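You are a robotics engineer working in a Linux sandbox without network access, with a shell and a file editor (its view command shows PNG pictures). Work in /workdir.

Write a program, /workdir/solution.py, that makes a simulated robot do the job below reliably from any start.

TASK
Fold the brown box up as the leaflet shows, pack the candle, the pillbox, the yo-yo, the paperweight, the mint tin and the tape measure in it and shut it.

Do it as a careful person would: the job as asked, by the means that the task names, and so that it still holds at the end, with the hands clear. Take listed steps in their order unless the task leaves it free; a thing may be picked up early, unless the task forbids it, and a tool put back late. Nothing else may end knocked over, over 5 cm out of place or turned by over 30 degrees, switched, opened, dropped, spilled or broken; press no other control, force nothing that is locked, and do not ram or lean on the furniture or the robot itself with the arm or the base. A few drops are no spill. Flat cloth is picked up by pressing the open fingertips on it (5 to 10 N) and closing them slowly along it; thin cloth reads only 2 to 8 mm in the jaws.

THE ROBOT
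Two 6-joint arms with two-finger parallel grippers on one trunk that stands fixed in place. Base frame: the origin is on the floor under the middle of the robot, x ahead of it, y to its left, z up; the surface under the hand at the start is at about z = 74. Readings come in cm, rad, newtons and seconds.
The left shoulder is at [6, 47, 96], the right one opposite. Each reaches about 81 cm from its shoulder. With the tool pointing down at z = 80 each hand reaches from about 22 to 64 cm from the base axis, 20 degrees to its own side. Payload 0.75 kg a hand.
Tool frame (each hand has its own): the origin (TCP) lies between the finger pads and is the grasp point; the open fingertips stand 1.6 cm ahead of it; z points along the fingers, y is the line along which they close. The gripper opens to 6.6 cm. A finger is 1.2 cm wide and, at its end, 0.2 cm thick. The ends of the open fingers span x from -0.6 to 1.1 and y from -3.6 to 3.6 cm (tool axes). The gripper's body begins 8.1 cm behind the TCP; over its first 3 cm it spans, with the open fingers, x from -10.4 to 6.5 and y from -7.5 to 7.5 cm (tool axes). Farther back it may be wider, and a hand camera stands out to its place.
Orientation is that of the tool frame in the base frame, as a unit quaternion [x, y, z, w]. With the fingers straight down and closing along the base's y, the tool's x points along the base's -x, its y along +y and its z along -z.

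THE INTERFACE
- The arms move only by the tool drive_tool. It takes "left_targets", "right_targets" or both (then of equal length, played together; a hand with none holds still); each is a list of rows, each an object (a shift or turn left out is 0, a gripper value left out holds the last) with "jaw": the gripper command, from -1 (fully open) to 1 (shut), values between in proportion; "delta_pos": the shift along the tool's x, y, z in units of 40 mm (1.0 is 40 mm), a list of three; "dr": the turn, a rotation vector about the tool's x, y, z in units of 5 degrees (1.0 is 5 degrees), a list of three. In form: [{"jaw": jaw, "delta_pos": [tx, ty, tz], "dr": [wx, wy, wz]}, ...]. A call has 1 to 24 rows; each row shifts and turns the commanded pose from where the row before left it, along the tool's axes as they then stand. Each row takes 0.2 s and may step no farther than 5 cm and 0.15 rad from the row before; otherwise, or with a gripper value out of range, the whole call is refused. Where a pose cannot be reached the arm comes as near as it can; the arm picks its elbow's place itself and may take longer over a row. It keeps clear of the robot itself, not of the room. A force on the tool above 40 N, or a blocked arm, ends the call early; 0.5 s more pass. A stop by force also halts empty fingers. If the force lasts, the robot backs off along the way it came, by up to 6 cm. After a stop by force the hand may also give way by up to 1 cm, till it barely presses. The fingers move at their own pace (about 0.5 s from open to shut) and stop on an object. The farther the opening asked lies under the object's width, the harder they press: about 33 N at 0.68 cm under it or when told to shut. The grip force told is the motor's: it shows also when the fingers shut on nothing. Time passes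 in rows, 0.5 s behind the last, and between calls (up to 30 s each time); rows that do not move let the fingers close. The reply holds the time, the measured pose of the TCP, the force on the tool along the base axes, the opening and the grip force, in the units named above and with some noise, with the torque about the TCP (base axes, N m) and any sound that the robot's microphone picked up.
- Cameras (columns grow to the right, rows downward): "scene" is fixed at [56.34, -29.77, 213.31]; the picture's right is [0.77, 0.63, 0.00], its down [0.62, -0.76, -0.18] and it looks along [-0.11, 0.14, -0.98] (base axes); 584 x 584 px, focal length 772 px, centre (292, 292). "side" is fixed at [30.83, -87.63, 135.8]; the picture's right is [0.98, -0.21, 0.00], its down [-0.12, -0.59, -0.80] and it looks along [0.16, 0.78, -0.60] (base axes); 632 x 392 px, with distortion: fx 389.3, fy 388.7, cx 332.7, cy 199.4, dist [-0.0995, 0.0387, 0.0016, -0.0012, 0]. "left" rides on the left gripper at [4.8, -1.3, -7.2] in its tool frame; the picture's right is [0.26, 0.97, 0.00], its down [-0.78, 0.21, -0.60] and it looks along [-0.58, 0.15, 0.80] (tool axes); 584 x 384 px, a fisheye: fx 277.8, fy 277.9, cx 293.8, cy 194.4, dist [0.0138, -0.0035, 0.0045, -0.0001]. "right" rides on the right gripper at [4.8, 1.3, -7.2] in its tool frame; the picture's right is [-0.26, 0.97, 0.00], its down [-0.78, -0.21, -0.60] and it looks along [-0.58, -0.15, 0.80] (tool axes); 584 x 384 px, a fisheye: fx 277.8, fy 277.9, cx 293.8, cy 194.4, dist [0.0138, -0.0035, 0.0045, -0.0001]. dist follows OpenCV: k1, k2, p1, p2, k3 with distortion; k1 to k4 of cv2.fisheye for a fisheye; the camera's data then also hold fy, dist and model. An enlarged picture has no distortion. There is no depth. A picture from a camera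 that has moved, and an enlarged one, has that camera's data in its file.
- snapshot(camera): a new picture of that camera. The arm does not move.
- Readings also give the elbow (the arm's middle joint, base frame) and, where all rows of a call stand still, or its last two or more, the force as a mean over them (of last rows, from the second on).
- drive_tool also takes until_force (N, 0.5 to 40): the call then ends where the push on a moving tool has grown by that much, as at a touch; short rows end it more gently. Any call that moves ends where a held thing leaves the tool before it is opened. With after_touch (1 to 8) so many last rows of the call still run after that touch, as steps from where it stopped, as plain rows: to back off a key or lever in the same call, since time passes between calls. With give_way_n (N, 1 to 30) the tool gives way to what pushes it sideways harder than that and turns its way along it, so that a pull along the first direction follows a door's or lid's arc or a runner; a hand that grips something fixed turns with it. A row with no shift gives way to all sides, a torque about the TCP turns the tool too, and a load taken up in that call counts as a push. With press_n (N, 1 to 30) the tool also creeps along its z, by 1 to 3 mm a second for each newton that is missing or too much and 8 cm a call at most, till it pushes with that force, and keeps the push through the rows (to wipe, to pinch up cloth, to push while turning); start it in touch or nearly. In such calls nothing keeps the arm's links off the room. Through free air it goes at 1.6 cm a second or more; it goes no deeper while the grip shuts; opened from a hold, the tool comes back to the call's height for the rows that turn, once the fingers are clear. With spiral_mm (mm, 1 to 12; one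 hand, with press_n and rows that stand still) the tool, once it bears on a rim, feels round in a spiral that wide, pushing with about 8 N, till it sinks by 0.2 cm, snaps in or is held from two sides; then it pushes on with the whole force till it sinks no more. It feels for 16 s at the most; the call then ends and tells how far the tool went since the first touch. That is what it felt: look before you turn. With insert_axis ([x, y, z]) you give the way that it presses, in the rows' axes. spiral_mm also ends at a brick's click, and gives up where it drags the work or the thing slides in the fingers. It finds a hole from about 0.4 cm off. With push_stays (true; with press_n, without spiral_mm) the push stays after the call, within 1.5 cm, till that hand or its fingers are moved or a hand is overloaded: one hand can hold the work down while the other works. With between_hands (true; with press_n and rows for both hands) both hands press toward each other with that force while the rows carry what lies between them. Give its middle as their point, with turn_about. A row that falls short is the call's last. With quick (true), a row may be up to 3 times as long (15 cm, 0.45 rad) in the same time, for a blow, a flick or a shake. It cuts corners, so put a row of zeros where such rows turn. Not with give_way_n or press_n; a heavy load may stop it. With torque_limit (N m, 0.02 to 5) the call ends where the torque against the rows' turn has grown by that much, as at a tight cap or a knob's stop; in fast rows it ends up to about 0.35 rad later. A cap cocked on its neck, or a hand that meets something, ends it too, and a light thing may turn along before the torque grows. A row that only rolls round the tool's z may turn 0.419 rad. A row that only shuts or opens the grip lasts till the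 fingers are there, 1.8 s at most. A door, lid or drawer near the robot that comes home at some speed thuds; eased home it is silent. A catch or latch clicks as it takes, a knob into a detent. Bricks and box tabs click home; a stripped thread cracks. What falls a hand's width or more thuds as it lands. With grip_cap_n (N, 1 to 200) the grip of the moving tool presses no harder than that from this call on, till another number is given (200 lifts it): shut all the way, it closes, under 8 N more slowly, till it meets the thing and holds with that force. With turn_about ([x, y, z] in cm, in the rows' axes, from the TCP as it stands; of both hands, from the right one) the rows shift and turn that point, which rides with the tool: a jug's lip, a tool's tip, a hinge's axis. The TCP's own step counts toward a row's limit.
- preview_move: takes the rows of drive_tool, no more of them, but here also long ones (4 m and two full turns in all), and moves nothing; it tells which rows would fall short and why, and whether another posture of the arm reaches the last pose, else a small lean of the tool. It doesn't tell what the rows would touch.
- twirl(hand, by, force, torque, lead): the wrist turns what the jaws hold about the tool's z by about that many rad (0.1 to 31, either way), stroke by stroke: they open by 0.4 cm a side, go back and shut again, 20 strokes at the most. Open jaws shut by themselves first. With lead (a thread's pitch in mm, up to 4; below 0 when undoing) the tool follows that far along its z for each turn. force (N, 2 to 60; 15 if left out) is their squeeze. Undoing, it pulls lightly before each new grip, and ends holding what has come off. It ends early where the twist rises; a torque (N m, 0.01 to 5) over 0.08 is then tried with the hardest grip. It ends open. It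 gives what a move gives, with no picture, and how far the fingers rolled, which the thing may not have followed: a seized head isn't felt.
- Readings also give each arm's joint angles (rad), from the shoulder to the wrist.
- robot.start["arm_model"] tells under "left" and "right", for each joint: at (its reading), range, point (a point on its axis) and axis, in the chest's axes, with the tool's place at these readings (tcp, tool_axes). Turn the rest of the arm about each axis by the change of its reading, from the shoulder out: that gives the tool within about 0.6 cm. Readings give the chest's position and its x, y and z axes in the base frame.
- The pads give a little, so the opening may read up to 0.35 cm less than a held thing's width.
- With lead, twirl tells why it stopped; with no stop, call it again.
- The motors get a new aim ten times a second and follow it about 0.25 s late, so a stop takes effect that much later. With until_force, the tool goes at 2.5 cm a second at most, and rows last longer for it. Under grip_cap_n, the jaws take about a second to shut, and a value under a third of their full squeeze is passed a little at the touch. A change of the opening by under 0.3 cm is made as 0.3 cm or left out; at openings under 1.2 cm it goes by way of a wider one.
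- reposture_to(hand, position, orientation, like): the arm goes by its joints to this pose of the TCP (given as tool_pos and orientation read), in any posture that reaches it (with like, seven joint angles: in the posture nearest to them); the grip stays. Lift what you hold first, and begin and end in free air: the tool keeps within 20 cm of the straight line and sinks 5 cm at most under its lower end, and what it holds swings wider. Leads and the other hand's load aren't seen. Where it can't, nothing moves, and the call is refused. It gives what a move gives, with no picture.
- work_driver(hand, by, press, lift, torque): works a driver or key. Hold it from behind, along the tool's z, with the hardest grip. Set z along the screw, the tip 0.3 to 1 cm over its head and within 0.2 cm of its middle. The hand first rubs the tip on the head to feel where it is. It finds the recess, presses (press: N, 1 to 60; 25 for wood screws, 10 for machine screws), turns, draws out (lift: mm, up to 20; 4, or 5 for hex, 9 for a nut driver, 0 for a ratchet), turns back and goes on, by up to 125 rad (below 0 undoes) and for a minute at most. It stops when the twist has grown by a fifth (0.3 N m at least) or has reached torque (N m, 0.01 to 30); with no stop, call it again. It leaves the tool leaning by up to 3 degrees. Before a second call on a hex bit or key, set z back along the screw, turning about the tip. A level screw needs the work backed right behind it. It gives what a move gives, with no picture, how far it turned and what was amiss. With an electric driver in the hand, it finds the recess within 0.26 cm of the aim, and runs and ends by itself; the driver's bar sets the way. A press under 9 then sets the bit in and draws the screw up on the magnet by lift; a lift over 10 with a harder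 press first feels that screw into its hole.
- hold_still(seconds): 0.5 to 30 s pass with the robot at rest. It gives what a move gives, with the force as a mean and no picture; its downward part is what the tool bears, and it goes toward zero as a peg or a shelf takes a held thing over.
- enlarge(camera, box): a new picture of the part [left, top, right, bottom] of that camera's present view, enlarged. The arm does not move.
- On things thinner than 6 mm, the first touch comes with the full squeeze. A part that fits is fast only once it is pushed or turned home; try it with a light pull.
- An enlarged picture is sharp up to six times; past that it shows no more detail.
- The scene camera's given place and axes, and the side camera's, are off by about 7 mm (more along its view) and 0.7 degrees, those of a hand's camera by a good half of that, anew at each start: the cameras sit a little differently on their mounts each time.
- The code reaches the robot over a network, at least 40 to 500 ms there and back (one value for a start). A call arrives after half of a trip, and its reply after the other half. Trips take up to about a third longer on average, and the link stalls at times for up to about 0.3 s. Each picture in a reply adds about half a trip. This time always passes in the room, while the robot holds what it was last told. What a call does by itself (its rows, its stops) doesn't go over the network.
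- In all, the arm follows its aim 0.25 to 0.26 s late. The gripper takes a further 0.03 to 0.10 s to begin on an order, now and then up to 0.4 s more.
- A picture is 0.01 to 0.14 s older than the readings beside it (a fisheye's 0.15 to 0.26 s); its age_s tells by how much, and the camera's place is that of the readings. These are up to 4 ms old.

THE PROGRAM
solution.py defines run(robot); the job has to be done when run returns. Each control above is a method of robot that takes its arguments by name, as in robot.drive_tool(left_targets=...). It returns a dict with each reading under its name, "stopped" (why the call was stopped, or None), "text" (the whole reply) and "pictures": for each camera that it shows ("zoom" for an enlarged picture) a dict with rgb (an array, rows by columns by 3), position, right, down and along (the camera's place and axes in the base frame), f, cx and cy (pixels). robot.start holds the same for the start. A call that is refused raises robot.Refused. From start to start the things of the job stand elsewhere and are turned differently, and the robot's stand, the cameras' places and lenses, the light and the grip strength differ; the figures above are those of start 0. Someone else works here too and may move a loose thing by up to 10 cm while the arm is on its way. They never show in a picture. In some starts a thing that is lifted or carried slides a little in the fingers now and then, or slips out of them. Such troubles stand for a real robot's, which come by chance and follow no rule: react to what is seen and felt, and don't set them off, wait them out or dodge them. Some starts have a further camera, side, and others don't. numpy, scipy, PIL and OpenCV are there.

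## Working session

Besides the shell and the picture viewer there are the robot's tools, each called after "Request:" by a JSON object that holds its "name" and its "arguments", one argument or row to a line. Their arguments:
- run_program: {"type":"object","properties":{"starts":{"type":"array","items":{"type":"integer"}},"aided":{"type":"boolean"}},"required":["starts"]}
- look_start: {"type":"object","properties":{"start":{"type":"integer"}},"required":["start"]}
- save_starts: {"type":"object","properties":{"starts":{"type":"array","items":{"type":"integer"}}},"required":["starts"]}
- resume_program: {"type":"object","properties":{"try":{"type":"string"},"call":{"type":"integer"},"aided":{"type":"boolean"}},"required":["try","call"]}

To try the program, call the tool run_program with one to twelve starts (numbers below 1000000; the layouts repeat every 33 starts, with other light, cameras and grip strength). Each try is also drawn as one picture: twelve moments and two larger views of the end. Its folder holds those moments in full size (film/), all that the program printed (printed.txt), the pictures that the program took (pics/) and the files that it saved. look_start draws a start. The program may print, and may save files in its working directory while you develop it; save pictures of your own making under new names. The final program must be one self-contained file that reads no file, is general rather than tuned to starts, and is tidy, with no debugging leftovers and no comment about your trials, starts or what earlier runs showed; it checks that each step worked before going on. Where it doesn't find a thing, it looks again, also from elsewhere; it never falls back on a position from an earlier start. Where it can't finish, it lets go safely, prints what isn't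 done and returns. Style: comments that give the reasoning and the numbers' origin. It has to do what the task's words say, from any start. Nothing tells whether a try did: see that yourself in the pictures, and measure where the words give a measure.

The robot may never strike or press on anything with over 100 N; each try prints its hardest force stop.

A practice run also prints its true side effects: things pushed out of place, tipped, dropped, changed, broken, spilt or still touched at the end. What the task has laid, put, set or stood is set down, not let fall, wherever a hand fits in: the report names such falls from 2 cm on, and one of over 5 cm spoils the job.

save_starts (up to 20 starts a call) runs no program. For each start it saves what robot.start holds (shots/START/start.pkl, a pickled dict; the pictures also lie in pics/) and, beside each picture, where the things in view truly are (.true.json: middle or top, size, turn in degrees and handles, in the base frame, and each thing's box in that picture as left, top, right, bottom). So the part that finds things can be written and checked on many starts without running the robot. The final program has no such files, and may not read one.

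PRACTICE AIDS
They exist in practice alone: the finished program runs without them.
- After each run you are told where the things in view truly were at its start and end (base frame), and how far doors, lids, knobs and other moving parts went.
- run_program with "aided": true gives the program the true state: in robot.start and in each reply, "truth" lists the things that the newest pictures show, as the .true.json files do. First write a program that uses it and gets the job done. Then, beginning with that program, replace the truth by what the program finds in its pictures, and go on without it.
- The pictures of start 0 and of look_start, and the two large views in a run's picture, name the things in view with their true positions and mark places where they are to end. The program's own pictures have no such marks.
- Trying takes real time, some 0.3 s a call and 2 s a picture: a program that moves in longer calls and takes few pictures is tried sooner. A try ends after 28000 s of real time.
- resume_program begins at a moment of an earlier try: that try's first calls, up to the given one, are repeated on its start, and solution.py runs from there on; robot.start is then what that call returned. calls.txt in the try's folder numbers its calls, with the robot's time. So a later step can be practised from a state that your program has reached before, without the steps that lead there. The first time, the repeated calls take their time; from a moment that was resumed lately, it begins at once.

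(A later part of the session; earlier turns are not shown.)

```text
truly, at the start (base frame, cm): brown box middle [31.6, -13.0, 74.1], turned 179.0 degrees; candle middle [31.6, 25.2, 76.2], turned -98.0 degrees; brown box inside top [31.6, -13.1, 74.3], turned 179.0 degrees; pillbox middle [30.4, 16.2, 75.8], turned -98.0 degrees; yo-yo middle [40.5, 24.0, 76.2], turned -98.0 degrees; paperweight middle [39.3, 15.0, 75.9], turned -98.0 degrees; mint tin middle [49.4, 22.8, 75.7], turned -98.0 degrees; tape measure middle [48.0, 13.9, 75.7], turned -98.0 degrees; brown box front wall middle [31.9, -2.0, 74.1], turned to -0.0 degrees (shut 90.0, open 0.0); brown box wall top middle [31.9, 0.5, 74.1], turned to -0.0 degrees (shut 90.0, open 0.0); brown box inner wall middle [32.0, 3.1, 74.1], turned to 0.0 degrees (shut 90.0, open 0.0); brown box right front ear middle [19.5, -1.5, 74.1], turned to -0.0 degrees (shut 90.0, open 0.0); brown box right side middle [19.2, -12.7, 74.1], turned to -0.0 degrees (shut 90.0, open 0.0); brown box left front ear middle [44.3, -2.1, 74.1], turned to -0.0 degrees (shut 90.0, open 0.0); brown box left side middle [44.0, -13.3, 74.1], turned to 0.0 degrees (shut 90.0, open 0.0); brown box back wall middle [31.4, -23.9, 74.1], turned to -0.0 degrees (shut 90.0, open 0.0)
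truly, at the end (base frame, cm): brown box middle [36.6, -11.0, 74.1], turned -175.0 degrees; brown box inside top [36.6, -11.1, 74.3], turned -175.0 degrees; pillbox middle [29.8, -8.3, 75.2], turned -94.0 degrees; yo-yo middle [36.4, -14.9, 75.6], turned -92.0 degrees; paperweight middle [35.6, -8.2, 75.3], turned -115.0 degrees; mint tin middle [42.8, -13.6, 75.1], turned -85.0 degrees; tape measure middle [41.5, -7.5, 75.2], turned -93.0 degrees; brown box back wall middle [37.3, -19.7, 76.4], turned to 87.1 degrees (shut 90.0, open 0.0); brown box right back ear middle [29.7, -19.9, 76.4], turned to 89.4 degrees (shut 90.0, open 0.0); blue kit board middle [39.9, 19.5, 74.4], turned -98.0 degrees; brown box left back ear middle [44.9, -18.7, 76.4], turned to 89.3 degrees (shut 90.0, open 0.0); brown box lid middle [36.7, -11.7, 78.8], turned to 91.5 degrees (shut 90.0, open 0.0); brown box right lid wing middle [27.2, -12.1, 77.1], turned to 96.8 degrees (shut 90.0, open 0.0); brown box right side middle [26.5, -11.8, 76.4], turned to 90.3 degrees (shut 90.0, open 0.0); brown box left lid wing middle [46.2, -10.6, 77.1], turned to 95.5 degrees (shut 90.0, open 0.0); brown box left side middle [46.8, -10.1, 76.4], turned to 89.5 degrees (shut 90.0, open 0.0)
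truly, parts that move: brown box front wall turns from 90 (shut) to 0 (open) degrees: -0 at the start, -0.2 to 90.7 on the way, 89.4 at the end; brown box wall top turns from 90 (shut) to 0 (open) degrees: -0 at the start, -0 to 98.5 on the way, 81.3 at the end; brown box inner wall turns from 90 (shut) to 0 (open) degrees: 0 at the start, -0.5 to 109.2 on the way, 97.7 at the end; brown box right front ear turns from 90 (shut) to 0 (open) degrees: -0 at the start, -30.8 to 132.3 on the way, 89.6 at the end; brown box right side turns from 90 (shut) to 0 (open) degrees: -0 at the start, -0 to 147.2 on the way, 90.3 at the end; brown box left front ear turns from 90 (shut) to 0 (open) degrees: -0 at the start, -9.6 to 123.8 on the way, 90.2 at the end; brown box left side turns from 90 (shut) to 0 (open) degrees: 0 at the start, 0 to 141.3 on the way, 89.5 at the end; brown box back wall turns from 90 (shut) to 0 (open) degrees: -0 at the start, -0.5 to 91.4 on the way, 87.1 at the end

start 179: the program ran to its end; ended at 2853 s after 1426 calls; force stops 4, the hardest at 40 N; side effects: none; picture: runs/119_start179/film.png
truly, at the start (base frame, cm): brown box middle [46.0, -7.6, 74.1], turned 178.0 degrees; candle middle [35.5, 29.0, 76.2], turned -90.0 degrees; brown box inside top [46.0, -7.8, 74.3], turned 178.0 degrees; pillbox middle [35.5, 20.0, 75.8], turned -90.0 degrees; yo-yo middle [44.5, 29.0, 76.2], turned -90.0 degrees; paperweight middle [44.5, 20.0, 75.9], turned -90.0 degrees; mint tin middle [53.5, 29.0, 75.7], turned -90.0 degrees; tape measure middle [53.2, 20.0, 75.7], turned -90.0 degrees; brown box right front ear middle [34.1, 4.0, 74.1], turned to -0.0 degrees (shut 90.0, open 0.0); brown box right side middle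 [33.6, -7.1, 74.1], turned to 0.0 degrees (shut 90.0, open 0.0); brown box right back ear middle [33.2, -18.0, 74.1], turned to 0.0 degrees (shut 90.0, open 0.0); brown box front wall middle [46.4, 3.3, 74.1], turned to -0.0 degrees (shut 90.0, open 0.0); brown box wall top middle [46.5, 5.9, 74.1], turned to -0.0 degrees (shut 90.0, open 0.0); brown box inner wall middle [46.6, 8.4, 74.1], turned to 0.0 degrees (shut 90.0, open 0.0); brown box back wall middle [45.6, -18.5, 74.1], turned to -0.0 degrees (shut 90.0, open 0.0); blue kit board middle [44.5, 24.5, 74.4], turned -90.0 degrees
truly, at the end (base frame, cm): brown box middle [36.8, -11.1, 74.1], turned -177.0 degrees; candle middle [30.7, -14.5, 75.6], turned -86.0 degrees; brown box inside top [36.8, -11.3, 74.3], turned -177.0 degrees; pillbox middle [30.2, -8.3, 75.2], turned -86.0 degrees; yo-yo middle [36.7, -14.9, 75.6], turned -143.0 degrees; paperweight middle [36.2, -8.3, 75.3], turned -117.0 degrees; mint tin middle [42.5, -14.4, 75.1], turned -86.0 degrees; tape measure middle [42.0, -8.3, 75.2], turned -86.0 degrees; brown box back wall middle [37.3, -19.9, 76.4], turned to 87.3 degrees (shut 90.0, open 0.0); brown box right back ear middle [29.7, -19.9, 76.4], turned to 89.4 degrees (shut 90.0, open 0.0); brown box left back ear middle [44.9, -19.0, 76.4], turned to 89.6 degrees (shut 90.0, open 0.0); blue kit board middle [44.5, 24.5, 74.4], turned -90.0 degrees; brown box lid middle [36.9, -11.8, 78.5], turned to 93.5 degrees (shut 90.0, open 0.0); brown box right lid wing middle [27.3, -12.1, 76.8], turned to 95.7 degrees (shut 90.0, open 0.0); brown box right side middle [26.7, -11.7, 76.4], turned to 89.5 degrees (shut 90.0, open 0.0); brown box left lid wing middle [46.5, -11.0, 76.8],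 turned to 91.8 degrees (shut 90.0, open 0.0)
truly, parts that move: brown box right front ear turns from 90 (shut) to 0 (open) degrees: -0 at the start, -18.5 to 128.2 on the way, 89.6 at the end; brown box right side turns from 90 (shut) to 0 (open) degrees: 0 at the start, 0 to 145.1 on the way, 89.5 at the end; brown box right back ear turns from 90 (shut) to 0 (open) degrees: 0 at the start, -18.7 to 172 on the way, 89.4 at the end; brown box front wall turns from 90 (shut) to 0 (open) degrees: -0 at the start, -0.1 to 90.7 on the way, 89.5 at the end; brown box wall top turns from 90 (shut) to 0 (open) degrees: -0 at the start, -0 to 98.5 on the way, 79.9 at the end; brown box inner wall turns from 90 (shut) to 0 (open) degrees: 0 at the start, -1.2 to 107.7 on the way, 99 at the end; brown box back wall turns from 90 (shut) to 0 (open) degrees: -0 at the start, -1.3 to 90.7 on the way, 87.3 at the end; brown box lid flap turns from 90 (shut) to 0 (open) degrees: 0 at the start, 0 to 133.9 on the way, 86.2 at the end

start 180: the program ran to its end; ended at 1163 s after 690 calls; force stops 0; side effects: none; picture: runs/119_start180/film.png
truly, at the start (base frame, cm): brown box middle [47.0, -21.6, 74.1], turned -176.0 degrees; candle middle [45.8, 27.4, 76.2], turned -176.0 degrees; brown box inside top [47.0, -21.8, 74.3], turned -176.0 degrees; pillbox middle [36.9, 26.7, 75.8], turned -176.0 degrees; yo-yo middle [46.5, 18.4, 76.2], turned -176.0 degrees; paperweight middle [37.5, 17.7, 75.9], turned -176.0 degrees; mint tin middle [47.2, 9.4, 75.7], turned -176.0 degrees; tape measure middle [38.2, 9.0, 75.7], turned -176.0 degrees; blue kit board middle [42.0, 18.0, 74.4], turned -176.0 degrees; brown box right front ear middle [33.9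, -11.3, 74.1], turned to -0.0 degrees (shut 90.0, open 0.0); brown box inner wall middle [45.9, -5.6, 74.1], turned to 0.0 degrees (shut 90.0, open 0.0); brown box right side middle [34.6, -22.5, 74.1], turned to 0.0 degrees (shut 90.0, open 0.0); brown box wall top middle [46.1, -8.1, 74.1], turned to -0.0 degrees (shut 90.0, open 0.0); brown box front wall middle [46.3, -10.7, 74.1], turned to -0.0 degrees (shut 90.0, open 0.0); brown box right back ear middle [35.4, -33.3, 74.1], turned to 0.0 degrees (shut 90.0, open 0.0)
truly, at the end (base frame, cm): brown box middle [39.9, -11.6, 74.2], turned 179.0 degrees; candle middle [45.8, 27.4, 76.2], turned -176.0 degrees; brown box inside top [39.9, -11.8, 74.3], turned 179.0 degrees; pillbox middle [36.9, 26.7, 75.8], turned -176.0 degrees; yo-yo middle [46.5, 18.4, 76.2], turned -176.0 degrees; paperweight middle [37.5, 17.7, 75.9], turned -176.0 degrees; mint tin middle [47.2, 9.5, 75.7], turned -176.0 degrees; tape measure middle [38.2, 9.0, 75.7], turned -176.0 degrees; brown box right back ear middle [31.6, -20.8, 76.7], turned to 67.1 degrees (shut 90.0, open 0.0); brown box right lid wing middle [28.0, -33.0, 74.2], turned to 0.0 degrees (shut 90.0, open 0.0); brown box right side middle [29.4, -11.4, 76.4], turned to 81.4 degrees (shut 90.0, open 0.0); brown box back wall middle [39.7, -22.6, 74.2], turned to -0.2 degrees (shut 90.0, open 0.0); brown box lid middle [39.5, -33.0, 74.1], turned to 0.1 degrees (shut 90.0, open 0.0); blue kit board middle [42.0, 18.0, 74.4], turned -176.0 degrees; brown box left back ear middle [47.9, -21.3, 76.7], turned to 62.2 degrees (shut 90.0, open 0.0); brown box right front ear middle [32.1, -1.7, 76.7], turned to 58.5 degrees (shut 90.0, open 0.0)
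truly, parts that move: brown box right front ear turns from 90 (shut) to 0 (open) degrees: -0 at the start, -27.1 to 123.1 on the way, 58.5 at the end; brown box inner wall turns from 90 (shut) to 0 (open) degrees: 0 at the start, -0.6 to 14.5 on the way, 1.1 at the end; brown box right side turns from 90 (shut) to 0 (open) degrees: 0 at the start, 0 to 146.1 on the way, 81.4 at the end; brown box wall top turns from 90 (shut) to 0 (open) degrees: -0 at the start, -0 to 40.9 on the way, 18.4 at the end; brown box front wall turns from 90 (shut) to 0 (open) degrees: -0 at the start, -0.1 to 78 on the way, 16 at the end; brown box right back ear turns from 90 (shut) to 0 (open) degrees: 0 at the start, -27 to 134.9 on the way, 67.1 at the end; brown box back wall turns from 90 (shut) to 0 (open) degrees: -0 at the start, -0.7 to 0.3 on the way, -0.2 at the end; brown box left side turns from 90 (shut) to 0 (open) degrees: 0 at the start, 0 to 143 on the way, 82.8 at the end

start 181: the program ran to its end; ended at 2807 s after 1379 calls; force stops 1, the hardest at 40 N; side effects: none; picture: runs/119_start181/film.png
truly, at the start (base frame, cm): brown box middle [41.4, -8.8, 74.1], turned 164.0 degrees; candle middle [57.8, 14.8, 76.2], turned 83.0 degrees; brown box inside top [41.4, -8.9, 74.3], turned 164.0 degrees; pillbox middle [59.0, 23.7, 75.8], turned 83.0 degrees; yo-yo middle [48.9, 15.9, 76.2], turned 83.0 degrees; paperweight middle [50.1, 24.9, 75.9], turned 83.0 degrees; mint tin middle [40.0, 17.1, 75.7], turned 83.0 degrees; tape measure middle [41.4, 26.0, 75.7], turned 83.0 degrees; brown box right side middle [29.5, -5.4, 74.1], turned to 0.0 degrees (shut 90.0, open 0.0); brown box right back ear middle [26.6, -15.9, 74.1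], turned to 0.0 degrees (shut 90.0, open 0.0); brown box right front ear middle [32.5, 5.3, 74.1], turned to -0.0 degrees (shut 90.0, open 0.0); blue kit board middle [49.5, 20.4, 74.4], turned 83.0 degrees; brown box back wall middle [38.5, -19.3, 74.1], turned to -0.0 degrees (shut 90.0, open 0.0); brown box front wall middle [44.4, 1.8, 74.1], turned to -0.0 degrees (shut 90.0, open 0.0); brown box right lid wing middle [24.6, -26.5, 74.1], turned to 0.0 degrees (shut 90.0, open 0.0); brown box wall top middle [45.1, 4.2, 74.1], turned to -0.0 degrees (shut 90.0, open 0.0)
truly, at the end (base frame, cm): brown box middle [37.3, -10.4, 74.1], turned -176.0 degrees; candle middle [31.3, -14.0, 75.6], turned 86.0 degrees; brown box inside top [37.3, -10.6, 74.3], turned -176.0 degrees; pillbox middle [30.3, -7.4, 75.2], turned 86.0 degrees; yo-yo middle [37.0, -14.3, 75.6], turned 86.0 degrees; paperweight middle [36.0, -7.6, 75.3], turned 67.0 degrees; mint tin middle [43.3, -13.5, 75.1], turned 93.0 degrees; tape measure middle [43.4, -7.7, 75.2], turned 86.0 degrees; brown box back wall middle [38.0, -19.2, 76.4], turned to 87.4 degrees (shut 90.0, open 0.0); brown box right back ear middle [30.3, -19.3, 76.4], turned to 89.4 degrees (shut 90.0, open 0.0); brown box left back ear middle [45.5, -18.2, 76.4], turned to 89.8 degrees (shut 90.0, open 0.0); brown box lid middle [37.4, -11.1, 78.4], turned to 94.3 degrees (shut 90.0, open 0.0); brown box right lid wing middle [27.8, -11.6, 76.7], turned to 92.3 degrees (shut 90.0, open 0.0); brown box right side middle [27.2, -11.2, 76.4], turned to 89.6 degrees (shut 90.0, open 0.0); blue kit board middle [49.5, 20.4, 74.4], turned 83.0 degrees; brown box left lid wing middle [46.9, -10.2, 76.7], turned to 92.7 degrees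 (shut 90.0, open 0.0)
truly, parts that move: brown box right side turns from 90 (shut) to 0 (open) degrees: 0 at the start, 0 to 141.9 on the way, 89.6 at the end; brown box right back ear turns from 90 (shut) to 0 (open) degrees: 0 at the start, -14.7 to 172 on the way, 89.4 at the end; brown box right front ear turns from 90 (shut) to 0 (open) degrees: -0 at the start, -14.8 to 133.3 on the way, 89.6 at the end; brown box back wall turns from 90 (shut) to 0 (open) degrees: -0 at the start, -0.5 to 90.7 on the way, 87.4 at the end; brown box front wall turns from 90 (shut) to 0 (open) degrees: -0 at the start, -0.2 to 90.7 on the way, 89.4 at the end; brown box right lid wing turns from 90 (shut) to 0 (open) degrees: 0 at the start, 0 to 163.2 on the way, 92.3 at the end; brown box wall top turns from 90 (shut) to 0 (open) degrees: -0 at the start, -0 to 97.8 on the way, 80.8 at the end; brown box left lid wing turns from 90 (shut) to 0 (open) degrees: 0 at the start, 0 to 167.5 on the way, 92.7 at the end

start 182: the program ran to its end; ended at 1990 s after 1149 calls; force stops 1, the hardest at 40 N; side effects: none; picture: runs/119_start182/film.png
truly, at the start (base frame, cm): brown box middle [44.5, -6.4, 74.1], turned 171.0 degrees; candle middle [41.1, 40.5, 76.2], turned 176.0 degrees; brown box inside top [44.4, -6.5, 74.3], turned 171.0 degrees; pillbox middle [32.1, 41.1, 75.8], turned 176.0 degrees; yo-yo middle [40.5, 31.5, 76.2], turned 176.0 degrees; paperweight middle [31.6, 32.1, 75.9], turned 176.0 degrees; mint tin middle [40.0, 22.5, 75.7], turned 176.0 degrees; tape measure middle [31.0, 23.3, 75.7], turned 176.0 degrees; brown box right front ear middle [33.9, 6.6, 74.1], turned to -0.0 degrees (shut 90.0, open 0.0); brown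 box right side middle [32.2, -4.5, 74.1], turned to 0.0 degrees (shut 90.0, open 0.0); brown box front wall middle [46.1, 4.4, 74.1], turned to -0.0 degrees (shut 90.0, open 0.0); brown box wall top middle [46.5, 7.0, 74.1], turned to -0.0 degrees (shut 90.0, open 0.0); brown box right back ear middle [30.6, -15.2, 74.1], turned to 0.0 degrees (shut 90.0, open 0.0); brown box inner wall middle [46.9, 9.5, 74.1], turned to 0.0 degrees (shut 90.0, open 0.0); blue kit board middle [36.1, 31.8, 74.4], turned 176.0 degrees; brown box back wall middle [42.8, -17.2, 74.1], turned to -0.0 degrees (shut 90.0, open 0.0)
truly, at the end (base frame, cm): brown box middle [38.2, -11.0, 74.1], turned -173.0 degrees; candle middle [32.4, -14.9, 75.6], turned -132.0 degrees; brown box inside top [38.2, -11.2, 74.3], turned -173.0 degrees; pillbox middle [31.7, -8.6, 75.2], turned 91.0 degrees; yo-yo middle [38.0, -15.0, 75.6], turned -133.0 degrees; paperweight middle [36.8, -8.4, 75.3], turned -113.0 degrees; mint tin middle [44.3, -13.5, 75.1], turned 97.0 degrees; tape measure middle [43.5, -7.3, 75.2], turned 140.0 degrees; brown box right back ear middle [31.6, -20.2, 76.4], turned to 89.4 degrees (shut 90.0, open 0.0); brown box back wall middle [39.2, -19.7, 76.4], turned to 87.3 degrees (shut 90.0, open 0.0); blue kit board middle [36.1, 31.8, 74.4], turned 176.0 degrees; brown box lid middle [38.2, -11.7, 78.4], turned to 94.3 degrees (shut 90.0, open 0.0); brown box left back ear middle [46.7, -18.4, 76.4], turned to 89.4 degrees (shut 90.0, open 0.0); brown box right lid wing middle [28.6, -12.6, 76.7], turned to 90.5 degrees (shut 90.0, open 0.0); brown box right side middle [28.1, -12.2, 76.4], turned to 90.6 degrees (shut 90.0, open 0.0); brown box left lid wing middle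 [47.8, -10.3, 76.7], turned to 90.2 degrees (shut 90.0, open 0.0)
truly, parts that move: brown box right front ear turns from 90 (shut) to 0 (open) degrees: -0 at the start, -29.4 to 134 on the way, 89.6 at the end; brown box right side turns from 90 (shut) to 0 (open) degrees: 0 at the start, 0 to 148.2 on the way, 90.6 at the end; brown box front wall turns from 90 (shut) to 0 (open) degrees: -0 at the start, -0.1 to 91.1 on the way, 89.4 at the end; brown box wall top turns from 90 (shut) to 0 (open) degrees: -0 at the start, -0 to 97.8 on the way, 80.6 at the end; brown box right back ear turns from 90 (shut) to 0 (open) degrees: 0 at the start, -29.5 to 172 on the way, 89.4 at the end; brown box inner wall turns from 90 (shut) to 0 (open) degrees: 0 at the start, 0 to 106.6 on the way, 98.3 at the end; brown box back wall turns from 90 (shut) to 0 (open) degrees: -0 at the start, -1.3 to 90.8 on the way, 87.3 at the end; brown box lid turns from 90 (shut) to 0 (open) degrees: 0 at the start, -0.8 to 94.7 on the way, 94.3 at the end

start 185: the program ran to its end; ended at 2710 s after 1422 calls; force stops 1, the hardest at 40 N; side effects: none; picture: runs/119_start185/film.png
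truly, at the start (base frame, cm): brown box middle [43.4, -0.8, 74.1], turned 178.0 degrees; candle middle [34.0, 31.9, 76.2], turned -88.0 degrees; brown box inside top [43.4, -1.0, 74.3], turned 178.0 degrees; pillbox middle [34.4, 22.9, 75.8], turned -88.0 degrees; yo-yo middle [43.0, 32.3, 76.2], turned -88.0 degrees; paperweight middle [43.3, 23.3, 75.9], turned -88.0 degrees; mint tin middle [52.0, 32.7, 75.7], turned -88.0 degrees; tape measure middle [52.1, 23.6, 75.7], turned -88.0 degrees; blue kit board middle [43.2, 27.8, 74.4], turned -88.0 degrees; brown box right side middle [31.0, -0.5, 74.1], turned to 0.0 degrees (shut 90.0, open 0.0); brown box right front ear middle [31.4, 10.7, 74.1], turned to -0.0 degrees (shut 90.0, open 0.0); brown box right back ear middle [30.7, -11.3, 74.1], turned to 0.0 degrees (shut 90.0, open 0.0); brown box inner wall middle [43.9, 15.2, 74.1], turned to 0.0 degrees (shut 90.0, open 0.0); brown box wall top middle [43.8, 12.7, 74.1], turned to -0.0 degrees (shut 90.0, open 0.0); brown box front wall middle [43.8, 10.1, 74.1], turned to -0.0 degrees (shut 90.0, open 0.0); brown box back wall middle [43.1, -11.8, 74.1], turned to -0.0 degrees (shut 90.0, open 0.0)
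truly, at the end (base frame, cm): brown box middle [38.3, -10.4, 74.1], turned -167.0 degrees; candle middle [33.2, -15.0, 75.6], turned -135.0 degrees; brown box inside top [38.3, -10.6, 74.3], turned -167.0 degrees; pillbox middle [30.9, -7.8, 75.2], turned -39.0 degrees; yo-yo middle [39.3, -14.2, 75.6], turned -151.0 degrees; paperweight middle [36.5, -7.4, 75.3], turned -107.0 degrees; mint tin middle [45.3, -12.2, 75.1], turned -77.0 degrees; tape measure middle [42.6, -5.7, 75.2], turned -90.0 degrees; brown box right lid wing middle [30.8, -21.3, 85.9], turned to 88.7 degrees (shut 90.0, open 0.0); brown box lid flap middle [40.1, -18.3, 94.2], turned to 72.7 degrees (shut 90.0, open 0.0); brown box lid middle [40.7, -20.8, 85.8], turned to 44.9 degrees (shut 90.0, open 0.0); brown box right back ear middle [32.8, -20.3, 76.4], turned to 89.1 degrees (shut 90.0, open 0.0); brown box back wall middle [40.6, -20.3, 75.9], turned to 51.0 degrees (shut 90.0, open 0.0); brown box left lid wing middle [49.8, -16.9, 85.9], turned to 89.6 degrees (shut 90.0, open 0.0); blue kit board middle [43.2, 27.8, 74.4], turned -88.0 degrees; brown box right side middle [28.4, -12.7, 76.4], turned to 90.6 degrees (shut 90.0, open 0.0)
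truly, parts that move: brown box right side turns from 90 (shut) to 0 (open) degrees: 0 at the start, 0 to 147.6 on the way, 90.6 at the end; brown box right front ear turns from 90 (shut) to 0 (open) degrees: -0 at the start, -31 to 128.2 on the way, 89.6 at the end; brown box right back ear turns from 90 (shut) to 0 (open) degrees: 0 at the start, -31 to 172 on the way, 89.1 at the end; brown box inner wall turns from 90 (shut) to 0 (open) degrees: 0 at the start, -1.2 to 108.4 on the way, 84.3 at the end; brown box wall top turns from 90 (shut) to 0 (open) degrees: -0 at the start, -0 to 98.4 on the way, 94.8 at the end; brown box front wall turns from 90 (shut) to 0 (open) degrees: -0 at the start, -0.2 to 90.7 on the way, 89.4 at the end; brown box back wall turns from 90 (shut) to 0 (open) degrees: -0 at the start, -2.3 to 90.7 on the way, 51 at the end; brown box lid flap turns from 90 (shut) to 0 (open) degrees: 0 at the start, 0 to 124.2 on the way, 72.7 at the end

start 186: the program ran to its end; ended at 2202 s after 1207 calls; force stops 2, the hardest at 40 N; side effects: none; picture: runs/119_start186/film.png
truly, at the start (base frame, cm): brown box middle [46.2, -14.8, 74.1], turned 150.0 degrees; candle middle [39.1, 12.5, 76.2], turned 0.0 degrees; brown box inside top [46.2, -14.9, 74.3], turned 150.0 degrees; pillbox middle [48.1, 12.5, 75.8], turned 0.0 degrees; yo-yo middle [39.1, 21.5, 76.2], turned 0.0 degrees; paperweight middle [48.1, 21.5, 75.9], turned 0.0 degrees; mint tin middle [39.1, 30.5, 75.7], turned 0.0 degrees; tape measure middle [48.1, 30.3, 75.7], turned 0.0 degrees; brown box right side middle [35.5, -8.6, 74.1], turned to 0.0 degrees (shut 90.0, open 0.0); brown box right back ear middle [30.1, -18.1, 74.1],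 turned to 0.0 degrees (shut 90.0, open 0.0); blue kit board middle [43.6, 21.5, 74.4], turned 0.0 degrees; brown box right front ear middle [41.0, 1.1, 74.1], turned to -0.0 degrees (shut 90.0, open 0.0); brown box right lid wing middle [25.6, -27.9, 74.1], turned to 0.0 degrees (shut 90.0, open 0.0); brown box back wall middle [40.8, -24.3, 74.1], turned to -0.0 degrees (shut 90.0, open 0.0); brown box front wall middle [51.7, -5.3, 74.1], turned to -0.0 degrees (shut 90.0, open 0.0); brown box wall top middle [52.9, -3.0, 74.1], turned to -0.0 degrees (shut 90.0, open 0.0)
truly, at the end (base frame, cm): brown box middle [40.5, -11.6, 74.1], turned -167.0 degrees; candle middle [35.1, -15.7, 75.6], turned -45.0 degrees; brown box inside top [40.5, -11.8, 74.3], turned -167.0 degrees; pillbox middle [33.5, -9.8, 75.2], turned 44.0 degrees; yo-yo middle [40.7, -15.5, 75.6], turned 59.0 degrees; paperweight middle [39.1, -8.9, 75.3], turned 73.0 degrees; mint tin middle [46.7, -13.4, 75.1], turned -78.0 degrees; tape measure middle [45.2, -7.6, 75.2], turned 44.0 degrees; brown box right back ear middle [34.9, -21.4, 76.4], turned to 89.4 degrees (shut 90.0, open 0.0); brown box back wall middle [42.4, -20.2, 76.4], turned to 87.3 degrees (shut 90.0, open 0.0); blue kit board middle [43.9, 22.4, 74.4], turned 2.0 degrees; brown box right lid wing middle [31.3, -14.1, 76.7], turned to 96.9 degrees (shut 90.0, open 0.0); brown box right side middle [30.6, -13.8, 76.4], turned to 90.1 degrees (shut 90.0, open 0.0); brown box lid middle [40.6, -12.3, 78.5], turned to 93.9 degrees (shut 90.0, open 0.0); brown box left back ear middle [49.7, -18.1, 76.4], turned to 89.4 degrees (shut 90.0, open 0.0); brown box left lid wing middle [49.8, -10.0, 76.7], turned to 96.6 degrees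 (shut 90.0, open 0.0)
truly, parts that move: brown box right side turns from 90 (shut) to 0 (open) degrees: 0 at the start, 0 to 146.4 on the way, 90.1 at the end; brown box right back ear turns from 90 (shut) to 0 (open) degrees: 0 at the start, -27.9 to 172 on the way, 89.4 at the end; brown box right front ear turns from 90 (shut) to 0 (open) degrees: -0 at the start, -27.9 to 134 on the way, 89.6 at the end; brown box right lid wing turns from 90 (shut) to 0 (open) degrees: 0 at the start, 0 to 172 on the way, 96.9 at the end; brown box back wall turns from 90 (shut) to 0 (open) degrees: -0 at the start, -1.2 to 90.8 on the way, 87.3 at the end; brown box front wall turns from 90 (shut) to 0 (open) degrees: -0 at the start, -0.1 to 90.7 on the way, 89.4 at the end; brown box wall top turns from 90 (shut) to 0 (open) degrees: -0 at the start, -0 to 98.4 on the way, 82.3 at the end; brown box left lid wing turns from 90 (shut) to 0 (open) degrees: 0 at the start, 0 to 172 on the way, 96.6 at the end

start 187: the program ran to its end; ended at 2254 s after 1087 calls; force stops 0; side effects: none; picture: runs/119_start187/film.png
truly, at the start (base frame, cm): brown box middle [42.0, -15.5, 74.1], turned -154.0 degrees; candle middle [34.2, 23.9, 76.2], turned -92.0 degrees; brown box inside top [42.1, -15.6, 74.3], turned -154.0 degrees; pillbox middle [34.0, 14.9, 75.8], turned -92.0 degrees; yo-yo middle [43.2, 23.6, 76.2], turned -92.0 degrees; paperweight middle [43.0, 14.6, 75.9], turned -92.0 degrees; mint tin middle [52.2, 23.4, 75.7], turned -92.0 degrees; tape measure middle [51.7, 14.4, 75.7], turned -92.0 degrees; brown box front wall middle [37.2, -5.6, 74.1], turned to -0.0 degrees (shut 90.0, open 0.0); brown box wall top middle [36.1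, -3.3, 74.1], turned to -0.0 degrees (shut 90.0, open 0.0); brown box inner wall middle [35.0, -1.0, 74.1], turned to 0.0 degrees (shut 90.0, open 0.0); brown box right front ear middle [26.0, -10.8, 74.1], turned to -0.0 degrees (shut 90.0, open 0.0); brown box right side middle [30.8, -20.9, 74.1], turned to 0.0 degrees (shut 90.0, open 0.0); brown box left front ear middle [48.3, 0.0, 74.1], turned to -0.0 degrees (shut 90.0, open 0.0); blue kit board middle [43.1, 19.1, 74.4], turned -92.0 degrees; brown box left side middle [53.2, -10.0, 74.1], turned to 0.0 degrees (shut 90.0, open 0.0)
truly, at the end (base frame, cm): brown box middle [36.5, -11.2, 74.1], turned -176.0 degrees; candle middle [30.5, -14.5, 75.6], turned -89.0 degrees; brown box inside top [36.5, -11.4, 74.3], turned -176.0 degrees; pillbox middle [29.7, -8.5, 75.2], turned -90.0 degrees; yo-yo middle [36.4, -15.1, 75.6], turned -88.0 degrees; paperweight middle [35.5, -8.4, 75.3], turned -117.0 degrees; mint tin middle [42.3, -14.1, 75.1], turned -89.0 degrees; tape measure middle [42.1, -7.8, 75.2], turned -87.0 degrees; brown box back wall middle [37.1, -20.0, 76.4], turned to 87.1 degrees (shut 90.0, open 0.0); brown box right back ear middle [29.4, -20.1, 76.4], turned to 89.3 degrees (shut 90.0, open 0.0); brown box left back ear middle [44.7, -19.1, 76.4], turned to 89.5 degrees (shut 90.0, open 0.0); blue kit board middle [43.1, 19.1, 74.4], turned -92.0 degrees; brown box lid middle [36.5, -12.0, 78.8], turned to 91.5 degrees (shut 90.0, open 0.0); brown box right lid wing middle [27.0, -12.2, 77.1], turned to 94.8 degrees (shut 90.0, open 0.0); brown box right side middle [26.4, -11.9, 76.4], turned to 89.5 degrees (shut 90.0, open 0.0); brown box left lid wing middle [46.1, -11.0, 77.1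], turned to 92.2 degrees (shut 90.0, open 0.0)
truly, parts that move: brown box front wall turns from 90 (shut) to 0 (open) degrees: -0 at the start, -0.1 to 90.7 on the way, 89.4 at the end; brown box wall top turns from 90 (shut) to 0 (open) degrees: -0 at the start, -0 to 98.5 on the way, 81.8 at the end; brown box inner wall turns from 90 (shut) to 0 (open) degrees: 0 at the start, -0.8 to 109.1 on the way, 97.2 at the end; brown box right front ear turns from 90 (shut) to 0 (open) degrees: -0 at the start, -35.9 to 134.3 on the way, 89.6 at the end; brown box right side turns from 90 (shut) to 0 (open) degrees: 0 at the start, 0 to 148.2 on the way, 89.5 at the end; brown box left front ear turns from 90 (shut) to 0 (open) degrees: -0 at the start, -9.4 to 122.2 on the way, 89.6 at the end; brown box left side turns from 90 (shut) to 0 (open) degrees: 0 at the start, 0 to 141.2 on the way, 89.5 at the end; brown box right lid wing turns from 90 (shut) to 0 (open) degrees: 0 at the start, 0 to 171.7 on the way, 94.8 at the end

start 188: the program ran to its end; ended at 2640 s after 1309 calls; force stops 0; side effects: none; picture: runs/119_start188/film.png
truly, at the start (base frame, cm): brown box middle [41.7, -18.4, 74.1], turned 156.0 degrees; candle middle [31.7, 19.7, 76.2], turned -98.0 degrees; brown box inside top [41.6, -18.5, 74.3], turned 156.0 degrees; pillbox middle [30.4, 10.7, 75.8], turned -98.0 degrees; yo-yo middle [40.6, 18.4, 76.2], turned -98.0 degrees; paperweight middle [39.3, 9.5, 75.9], turned -98.0 degrees; mint tin middle [49.5, 17.1, 75.7], turned -98.0 degrees; tape measure middle [48.0, 8.3, 75.7], turned -98.0 degrees; blue kit board middle [39.9, 13.9, 74.4], turned -98.0 degrees; brown box right side middle [30.3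, -13.4, 74.1], turned to 0.0 degrees (shut 90.0, open 0.0); brown box right front ear middle [34.8, -3.2, 74.1], turned to -0.0 degrees (shut 90.0, open 0.0); brown box right back ear middle [26.0, -23.4, 74.1], turned to 0.0 degrees (shut 90.0, open 0.0); brown box front wall middle [46.1, -8.4, 74.1], turned to -0.0 degrees (shut 90.0, open 0.0); brown box wall top middle [47.1, -6.0, 74.1], turned to -0.0 degrees (shut 90.0, open 0.0); brown box inner wall middle [48.1, -3.7, 74.1], turned to 0.0 degrees (shut 90.0, open 0.0); brown box back wall middle [37.3, -28.4, 74.1], turned to -0.0 degrees (shut 90.0, open 0.0)
truly, at the end (base frame, cm): brown box middle [37.1, -12.6, 74.1], turned -176.0 degrees; candle middle [31.2, -16.1, 75.6], turned -112.0 degrees; brown box inside top [37.1, -12.8, 74.3], turned -176.0 degrees; pillbox middle [30.8, -9.8, 75.2], turned -124.0 degrees; yo-yo middle [36.4, -16.5, 75.6], turned -78.0 degrees; paperweight middle [35.8, -10.3, 75.3], turned -178.0 degrees; mint tin middle [42.8, -15.3, 75.1], turned -87.0 degrees; tape measure middle [42.4, -9.2, 75.2], turned -95.0 degrees; brown box back wall middle [37.6, -21.4, 76.4], turned to 87.5 degrees (shut 90.0, open 0.0); brown box right back ear middle [30.1, -21.5, 76.4], turned to 89.7 degrees (shut 90.0, open 0.0); brown box left back ear middle [45.2, -20.5, 76.4], turned to 89.4 degrees (shut 90.0, open 0.0); brown box lid middle [37.1, -13.3, 78.4], turned to 94.3 degrees (shut 90.0, open 0.0); blue kit board middle [39.9, 13.9, 74.4], turned -98.0 degrees; brown box right lid wing middle [27.5, -13.7, 76.6], turned to 92.3 degrees (shut 90.0, open 0.0); brown box right side middle [27.0, -13.3, 76.4], turned to 90.6 degrees (shut 90.0, open 0.0); brown box left lid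 wing middle [46.6, -12.5, 76.7], turned to 96.8 degrees (shut 90.0, open 0.0)
truly, parts that move: brown box right side turns from 90 (shut) to 0 (open) degrees: 0 at the start, 0 to 145.7 on the way, 90.6 at the end; brown box right front ear turns from 90 (shut) to 0 (open) degrees: -0 at the start, -27.1 to 130.7 on the way, 89.6 at the end; brown box right back ear turns from 90 (shut) to 0 (open) degrees: 0 at the start, -27 to 172 on the way, 89.7 at the end; brown box front wall turns from 90 (shut) to 0 (open) degrees: -0 at the start, -0.1 to 90.7 on the way, 89.4 at the end; brown box wall top turns from 90 (shut) to 0 (open) degrees: -0 at the start, -0 to 97.8 on the way, 80.8 at the end; brown box inner wall turns from 90 (shut) to 0 (open) degrees: 0 at the start, -0.1 to 109.2 on the way, 98.1 at the end; brown box back wall turns from 90 (shut) to 0 (open) degrees: -0 at the start, -1.2 to 90.8 on the way, 87.5 at the end; brown box left lid wing turns from 90 (shut) to 0 (open) degrees: 0 at the start, 0 to 172 on the way, 96.8 at the end
```

```bash
cd /workdir; tail -60 runs/119_start180/out.txt; echo ------; tail -70 runs/119_start185/out.txt
```

```text
STEP 127 folding the near side
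  look 150 t184 [ 43.  -14.8] 5 ns18
   way r (1, -10) 1.6
   STOP 162 row 2 (right hand): the held thing left the tool; the comma
  look 167 t209 [ 43.8 -14.7] 4 ns18
   way r (1, -10) 1.0
  look 188 t241 [ 44.8 -14.8] 4 ns80
STEP 188 folding the far side
  carry to [ 45. -16.] -12.0
  look 197 t259 [ 45.  -15.7] -11 
   way r (-1, 10, 45) 1.5
  look 221 t300 [ 45.7 -15.8] -12 fs3
   way r (-1, 10) 1.6
   STOP 236 row 3 (right hand): the held thing left the tool; the comma
  look 243 t336 [ 44.1 -15.8] -12 fs24
  look 266 t376 [ 42.4 -15.6] -11 fs75
  look 288 t409 [ 39.1 -15.2] -9 fs75
  carry to [ 41. -16.] -8.0
  look 299 t433 [ 40.8 -15.8] -8 
  look 321 t465 [ 37.6 -15.7] -6 fs81 ns70
STEP 321 turning the near front ear in
  carry to [ 43. -16.] -12.0
  look 333 t490 [ 42.9 -15.9] -12 ns80
   way r (4, 24, 1) 0.8
  look 354 t519 [ 42.7 -15.9] -12 ns76 nfe60
STEP 354 turning the near back ear in
   way r (0, 24, -1) 2.9
  look 374 t549 [ 41.9 -16.1] -10 ns78 nbe66
STEP 374 turning the far back ear in
   way r (0, 24, -1) 1.4
  look 397 t588 [ 42.1 -16.2] -10 fs75 fbe63
STEP 397 turning the far front ear in
  carry to [ 40. -22.] 4.0
  look 408 t615 [ 39.7 -21.7] 3 
   way r (0, 20, 1) 1.8
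  look 430 t648 [ 40.  -21.9] 3 fs75 ffe60
STEP 430 folding the wall top
   STOP 451 row 3 (right hand): the held thing left the tool; the comma
  look 457 t696 [ 39.9 -22.5] 4 T18
STEP 457 raising the front wall
   way l (-40, -8) 0.4
  look 478 t740 [ 40.2 -22.5] 3 F48 T0 ffe64 ns68
STEP 478 rolling the inner wall into its slots
  carry to [ 41. -11.] 4.0
  look 492 t774 [ 40.9 -10.8] 4 F40 fs82 ffe70 fbe58
   way l -6 0.7
  look 532 t847 [40.8 -9.6] 4 F10 T26 ffe61 ns80
  carry to [ 40. -12.] 0.0
  look 545 t880 [ 39.9 -12. ] 0 
   way l -12 1.5
  look 585 t955 [ 40.  -10.2] 0 F16 T14
  carry to [ 40. -12.] 0.0
  look 598 t987 [ 40.  -11.8] 0 T18
   way l -12 1.7
  look 636 t1058 [ 40.1 -10.5] -1 F10 T26
  carry to [ 40. -12.] 0.0
  look 649 t1090 [ 40. -12.] 0 F14 T22
   way l -12 1.4
  look 690 t1163 [ 39.9 -10.8] -1 F26 T0
Giving up: rolling the inner wall into its slots does not take. Not done: rolling the inner wall into its slots, folding the far wing, folding the near wing, folding the tuck, squaring the back ears, raising the back wall, packing the candle, the pillbox, the yo-yo, the paperweight, the mint tin, the tape measure, shutting the lid.
------
  move 813 pillbox left [35.2 22.8] -> [30.2  3.8] pitch 0 
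     seen [0.25 0.  ] w 3.77
  look 833 t1382 [ 39.  -11.1] 8 
  things cand[-6.  -2.7] pill yo-y pape mint tape
  move 835 pillbox right [29.9  4.1] -> [32.8 -8.5] pitch 0 packs
     seen [-0.12 -0.25] w 3.79
  look 859 t1423 [ 39. -11.] 8 
  things cand[-5.9 -2.7] pill[-5.8  4. ] yo-y pape mint tape
  move 860 pillbox right [32.7 -7.8] -> [32.  -8.5] pitch 5 packs
     seen [ 0.   -0.12] w 3.79
  look 882 t1458 [ 39. -11.] 8 
  things cand[-5.9 -2.7] pill[-6.6  3.8] yo-y pape mint tape
  move 883 yo-yo left [44.  32.2] -> [32.   1.8] pitch 0 
     seen [0.12 0.  ] w 4.85
  look 903 t1495 [ 39. -11.] 8 
  things cand[-5.9 -2.7] pill[-6.6  3.8] yo-y pape mint tape
  move 905 yo-yo right [32.   1.8] -> [ 39.2 -14.9] pitch 0 packs
     seen [ 0.  -0.5] w 4.8
  look 928 t1536 [ 39. -11.] 8 
  things cand[-5.9 -2.7] pill[-6.6  3.8] yo-y[-0.  -3.6] pape mint tape
  move 929 paperweight left [44.3 23.1] -> [32.   3.8] pitch 0 
     seen [0.25 0.  ] w 4.46
  look 950 t1572 [ 39. -11.] 8 
  things cand[-5.9 -2.7] pill[-6.6  3.8] yo-y[-0.  -3.6] pape mint tape
  move 952 paperweight right [32.1  4.1] -> [37.1 -8.3] pitch 0 packs
     seen [ 0.5  -0.25] w 4.46
  look 974 t1614 [ 39. -11.] 8 K64
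  things cand[-5.9 -2.7] pill[-6.6  3.8] yo-y[-0.  -3.6] pape[-1.3  3.1] mint tape
  move 975 mint tin left [53.  32.5] -> [30.2  4. ] pitch 0 
     seen [ 0.   -0.25] w 4.13
  look 996 t1652 [ 39. -11.] 8 
  things cand[-6.  -2.7] pill[-6.6  4. ] yo-y[-0.  -3.5] pape[-1.3  3.3] mint tape
  move 998 mint tin right [30.2  4.2] -> [ 45.3 -13.3] pitch 0 packs
     seen [-0.12 -0.25] w 4.13
  look 1022 t1696 [ 39. -11.] 8 
  things cand[-6.  -2.7] pill[-6.6  4. ] yo-y[-0.1 -3.6] pape[-1.4  3.3] mint[ 6.1 -2.9] tape
  move 1023 tape measure left [53.3 23.5] -> [30.   1.8] pitch 0 
Stopped (the grip on the tape measure is amiss); looking again.
  look 1037 t1717 [ 39. -11.] 8 
  things cand[-6.  -2.7] pill[-6.6  4. ] yo-y[-0.1 -3.6] pape[-1.3  3.3] mint[ 6.1 -2.9] tape
  move 1040 tape measure left [53.3 23.9] -> [32.2  3.8] pitch 0 
     seen [0.25 0.  ] w 4.85
  look 1060 t1759 [ 39. -11.] 8 
  things cand[-6.  -2.7] pill[-6.6  4. ] yo-y[-0.1 -3.6] pape[-1.4  3.3] mint[ 6.1 -2.9] tape
  move 1062 tape measure right [32.1  4.1] -> [43.8 -7.3] pitch 0 packs
     seen [ 0.5 -0.5] w 4.8
  look 1086 t1802 [ 39. -11.] 8 
  things cand[-6.  -2.7] pill[-6.6  4. ] yo-y[-0.1 -3.6] pape[-1.3  3.3] mint[ 6.1 -2.9] tape[5.2 3.5]
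  look 1089 t1802 [ 39. -11.] 8 
STEP 1089 shutting the lid
   way l (1, -4) 0.9
  look 1127 t1910 [ 38.8 -11. ] 13 B54 L42 K64 fw96 nw86
  carry to [ 38. -11.] 4.0
  look 1142 t1948 [ 38.1 -11.9] 5 K60 fbe83 nbe82
   way l (1, -4) 0.7
  look 1185 t2053 [ 38.  -11.7] 13 B54 L42 K72 fbe84 fw95
  carry to [ 38. -11.] 4.0
  look 1200 t2099 [ 37.9 -10.9] 4 
   way l (1, -4) 1.5
  look 1242 t2204 [ 37.9 -10.4] 10 B48 L48 K70 fbe84 nw86
  look 1281 t2322 [ 38.4 -10.6] 11 B51 L48 K70 fbe100 nbe76 nw86
   way l (1, 0) 0.4
  look 1323 t2432 [ 39.8 -10.6] 10 B51 L48 K68 fbe100 nbe83 nw86
   way l (1, -4) 0.5
  look 1365 t2550 [ 39.6 -10.3] 19 B48 L48 K74 fbe82 nw86
  carry to [ 39. -10.] 4.0
  look 1380 t2597 [ 39.  -10.7] 4 nbe79
   way l (1, -4) 1.4
  look 1422 t2702 [ 39.1 -10.7] 13 B54 L42 K72 fbe80 nw86
Giving up: shutting the lid does not take. Not done: shutting the lid.
```

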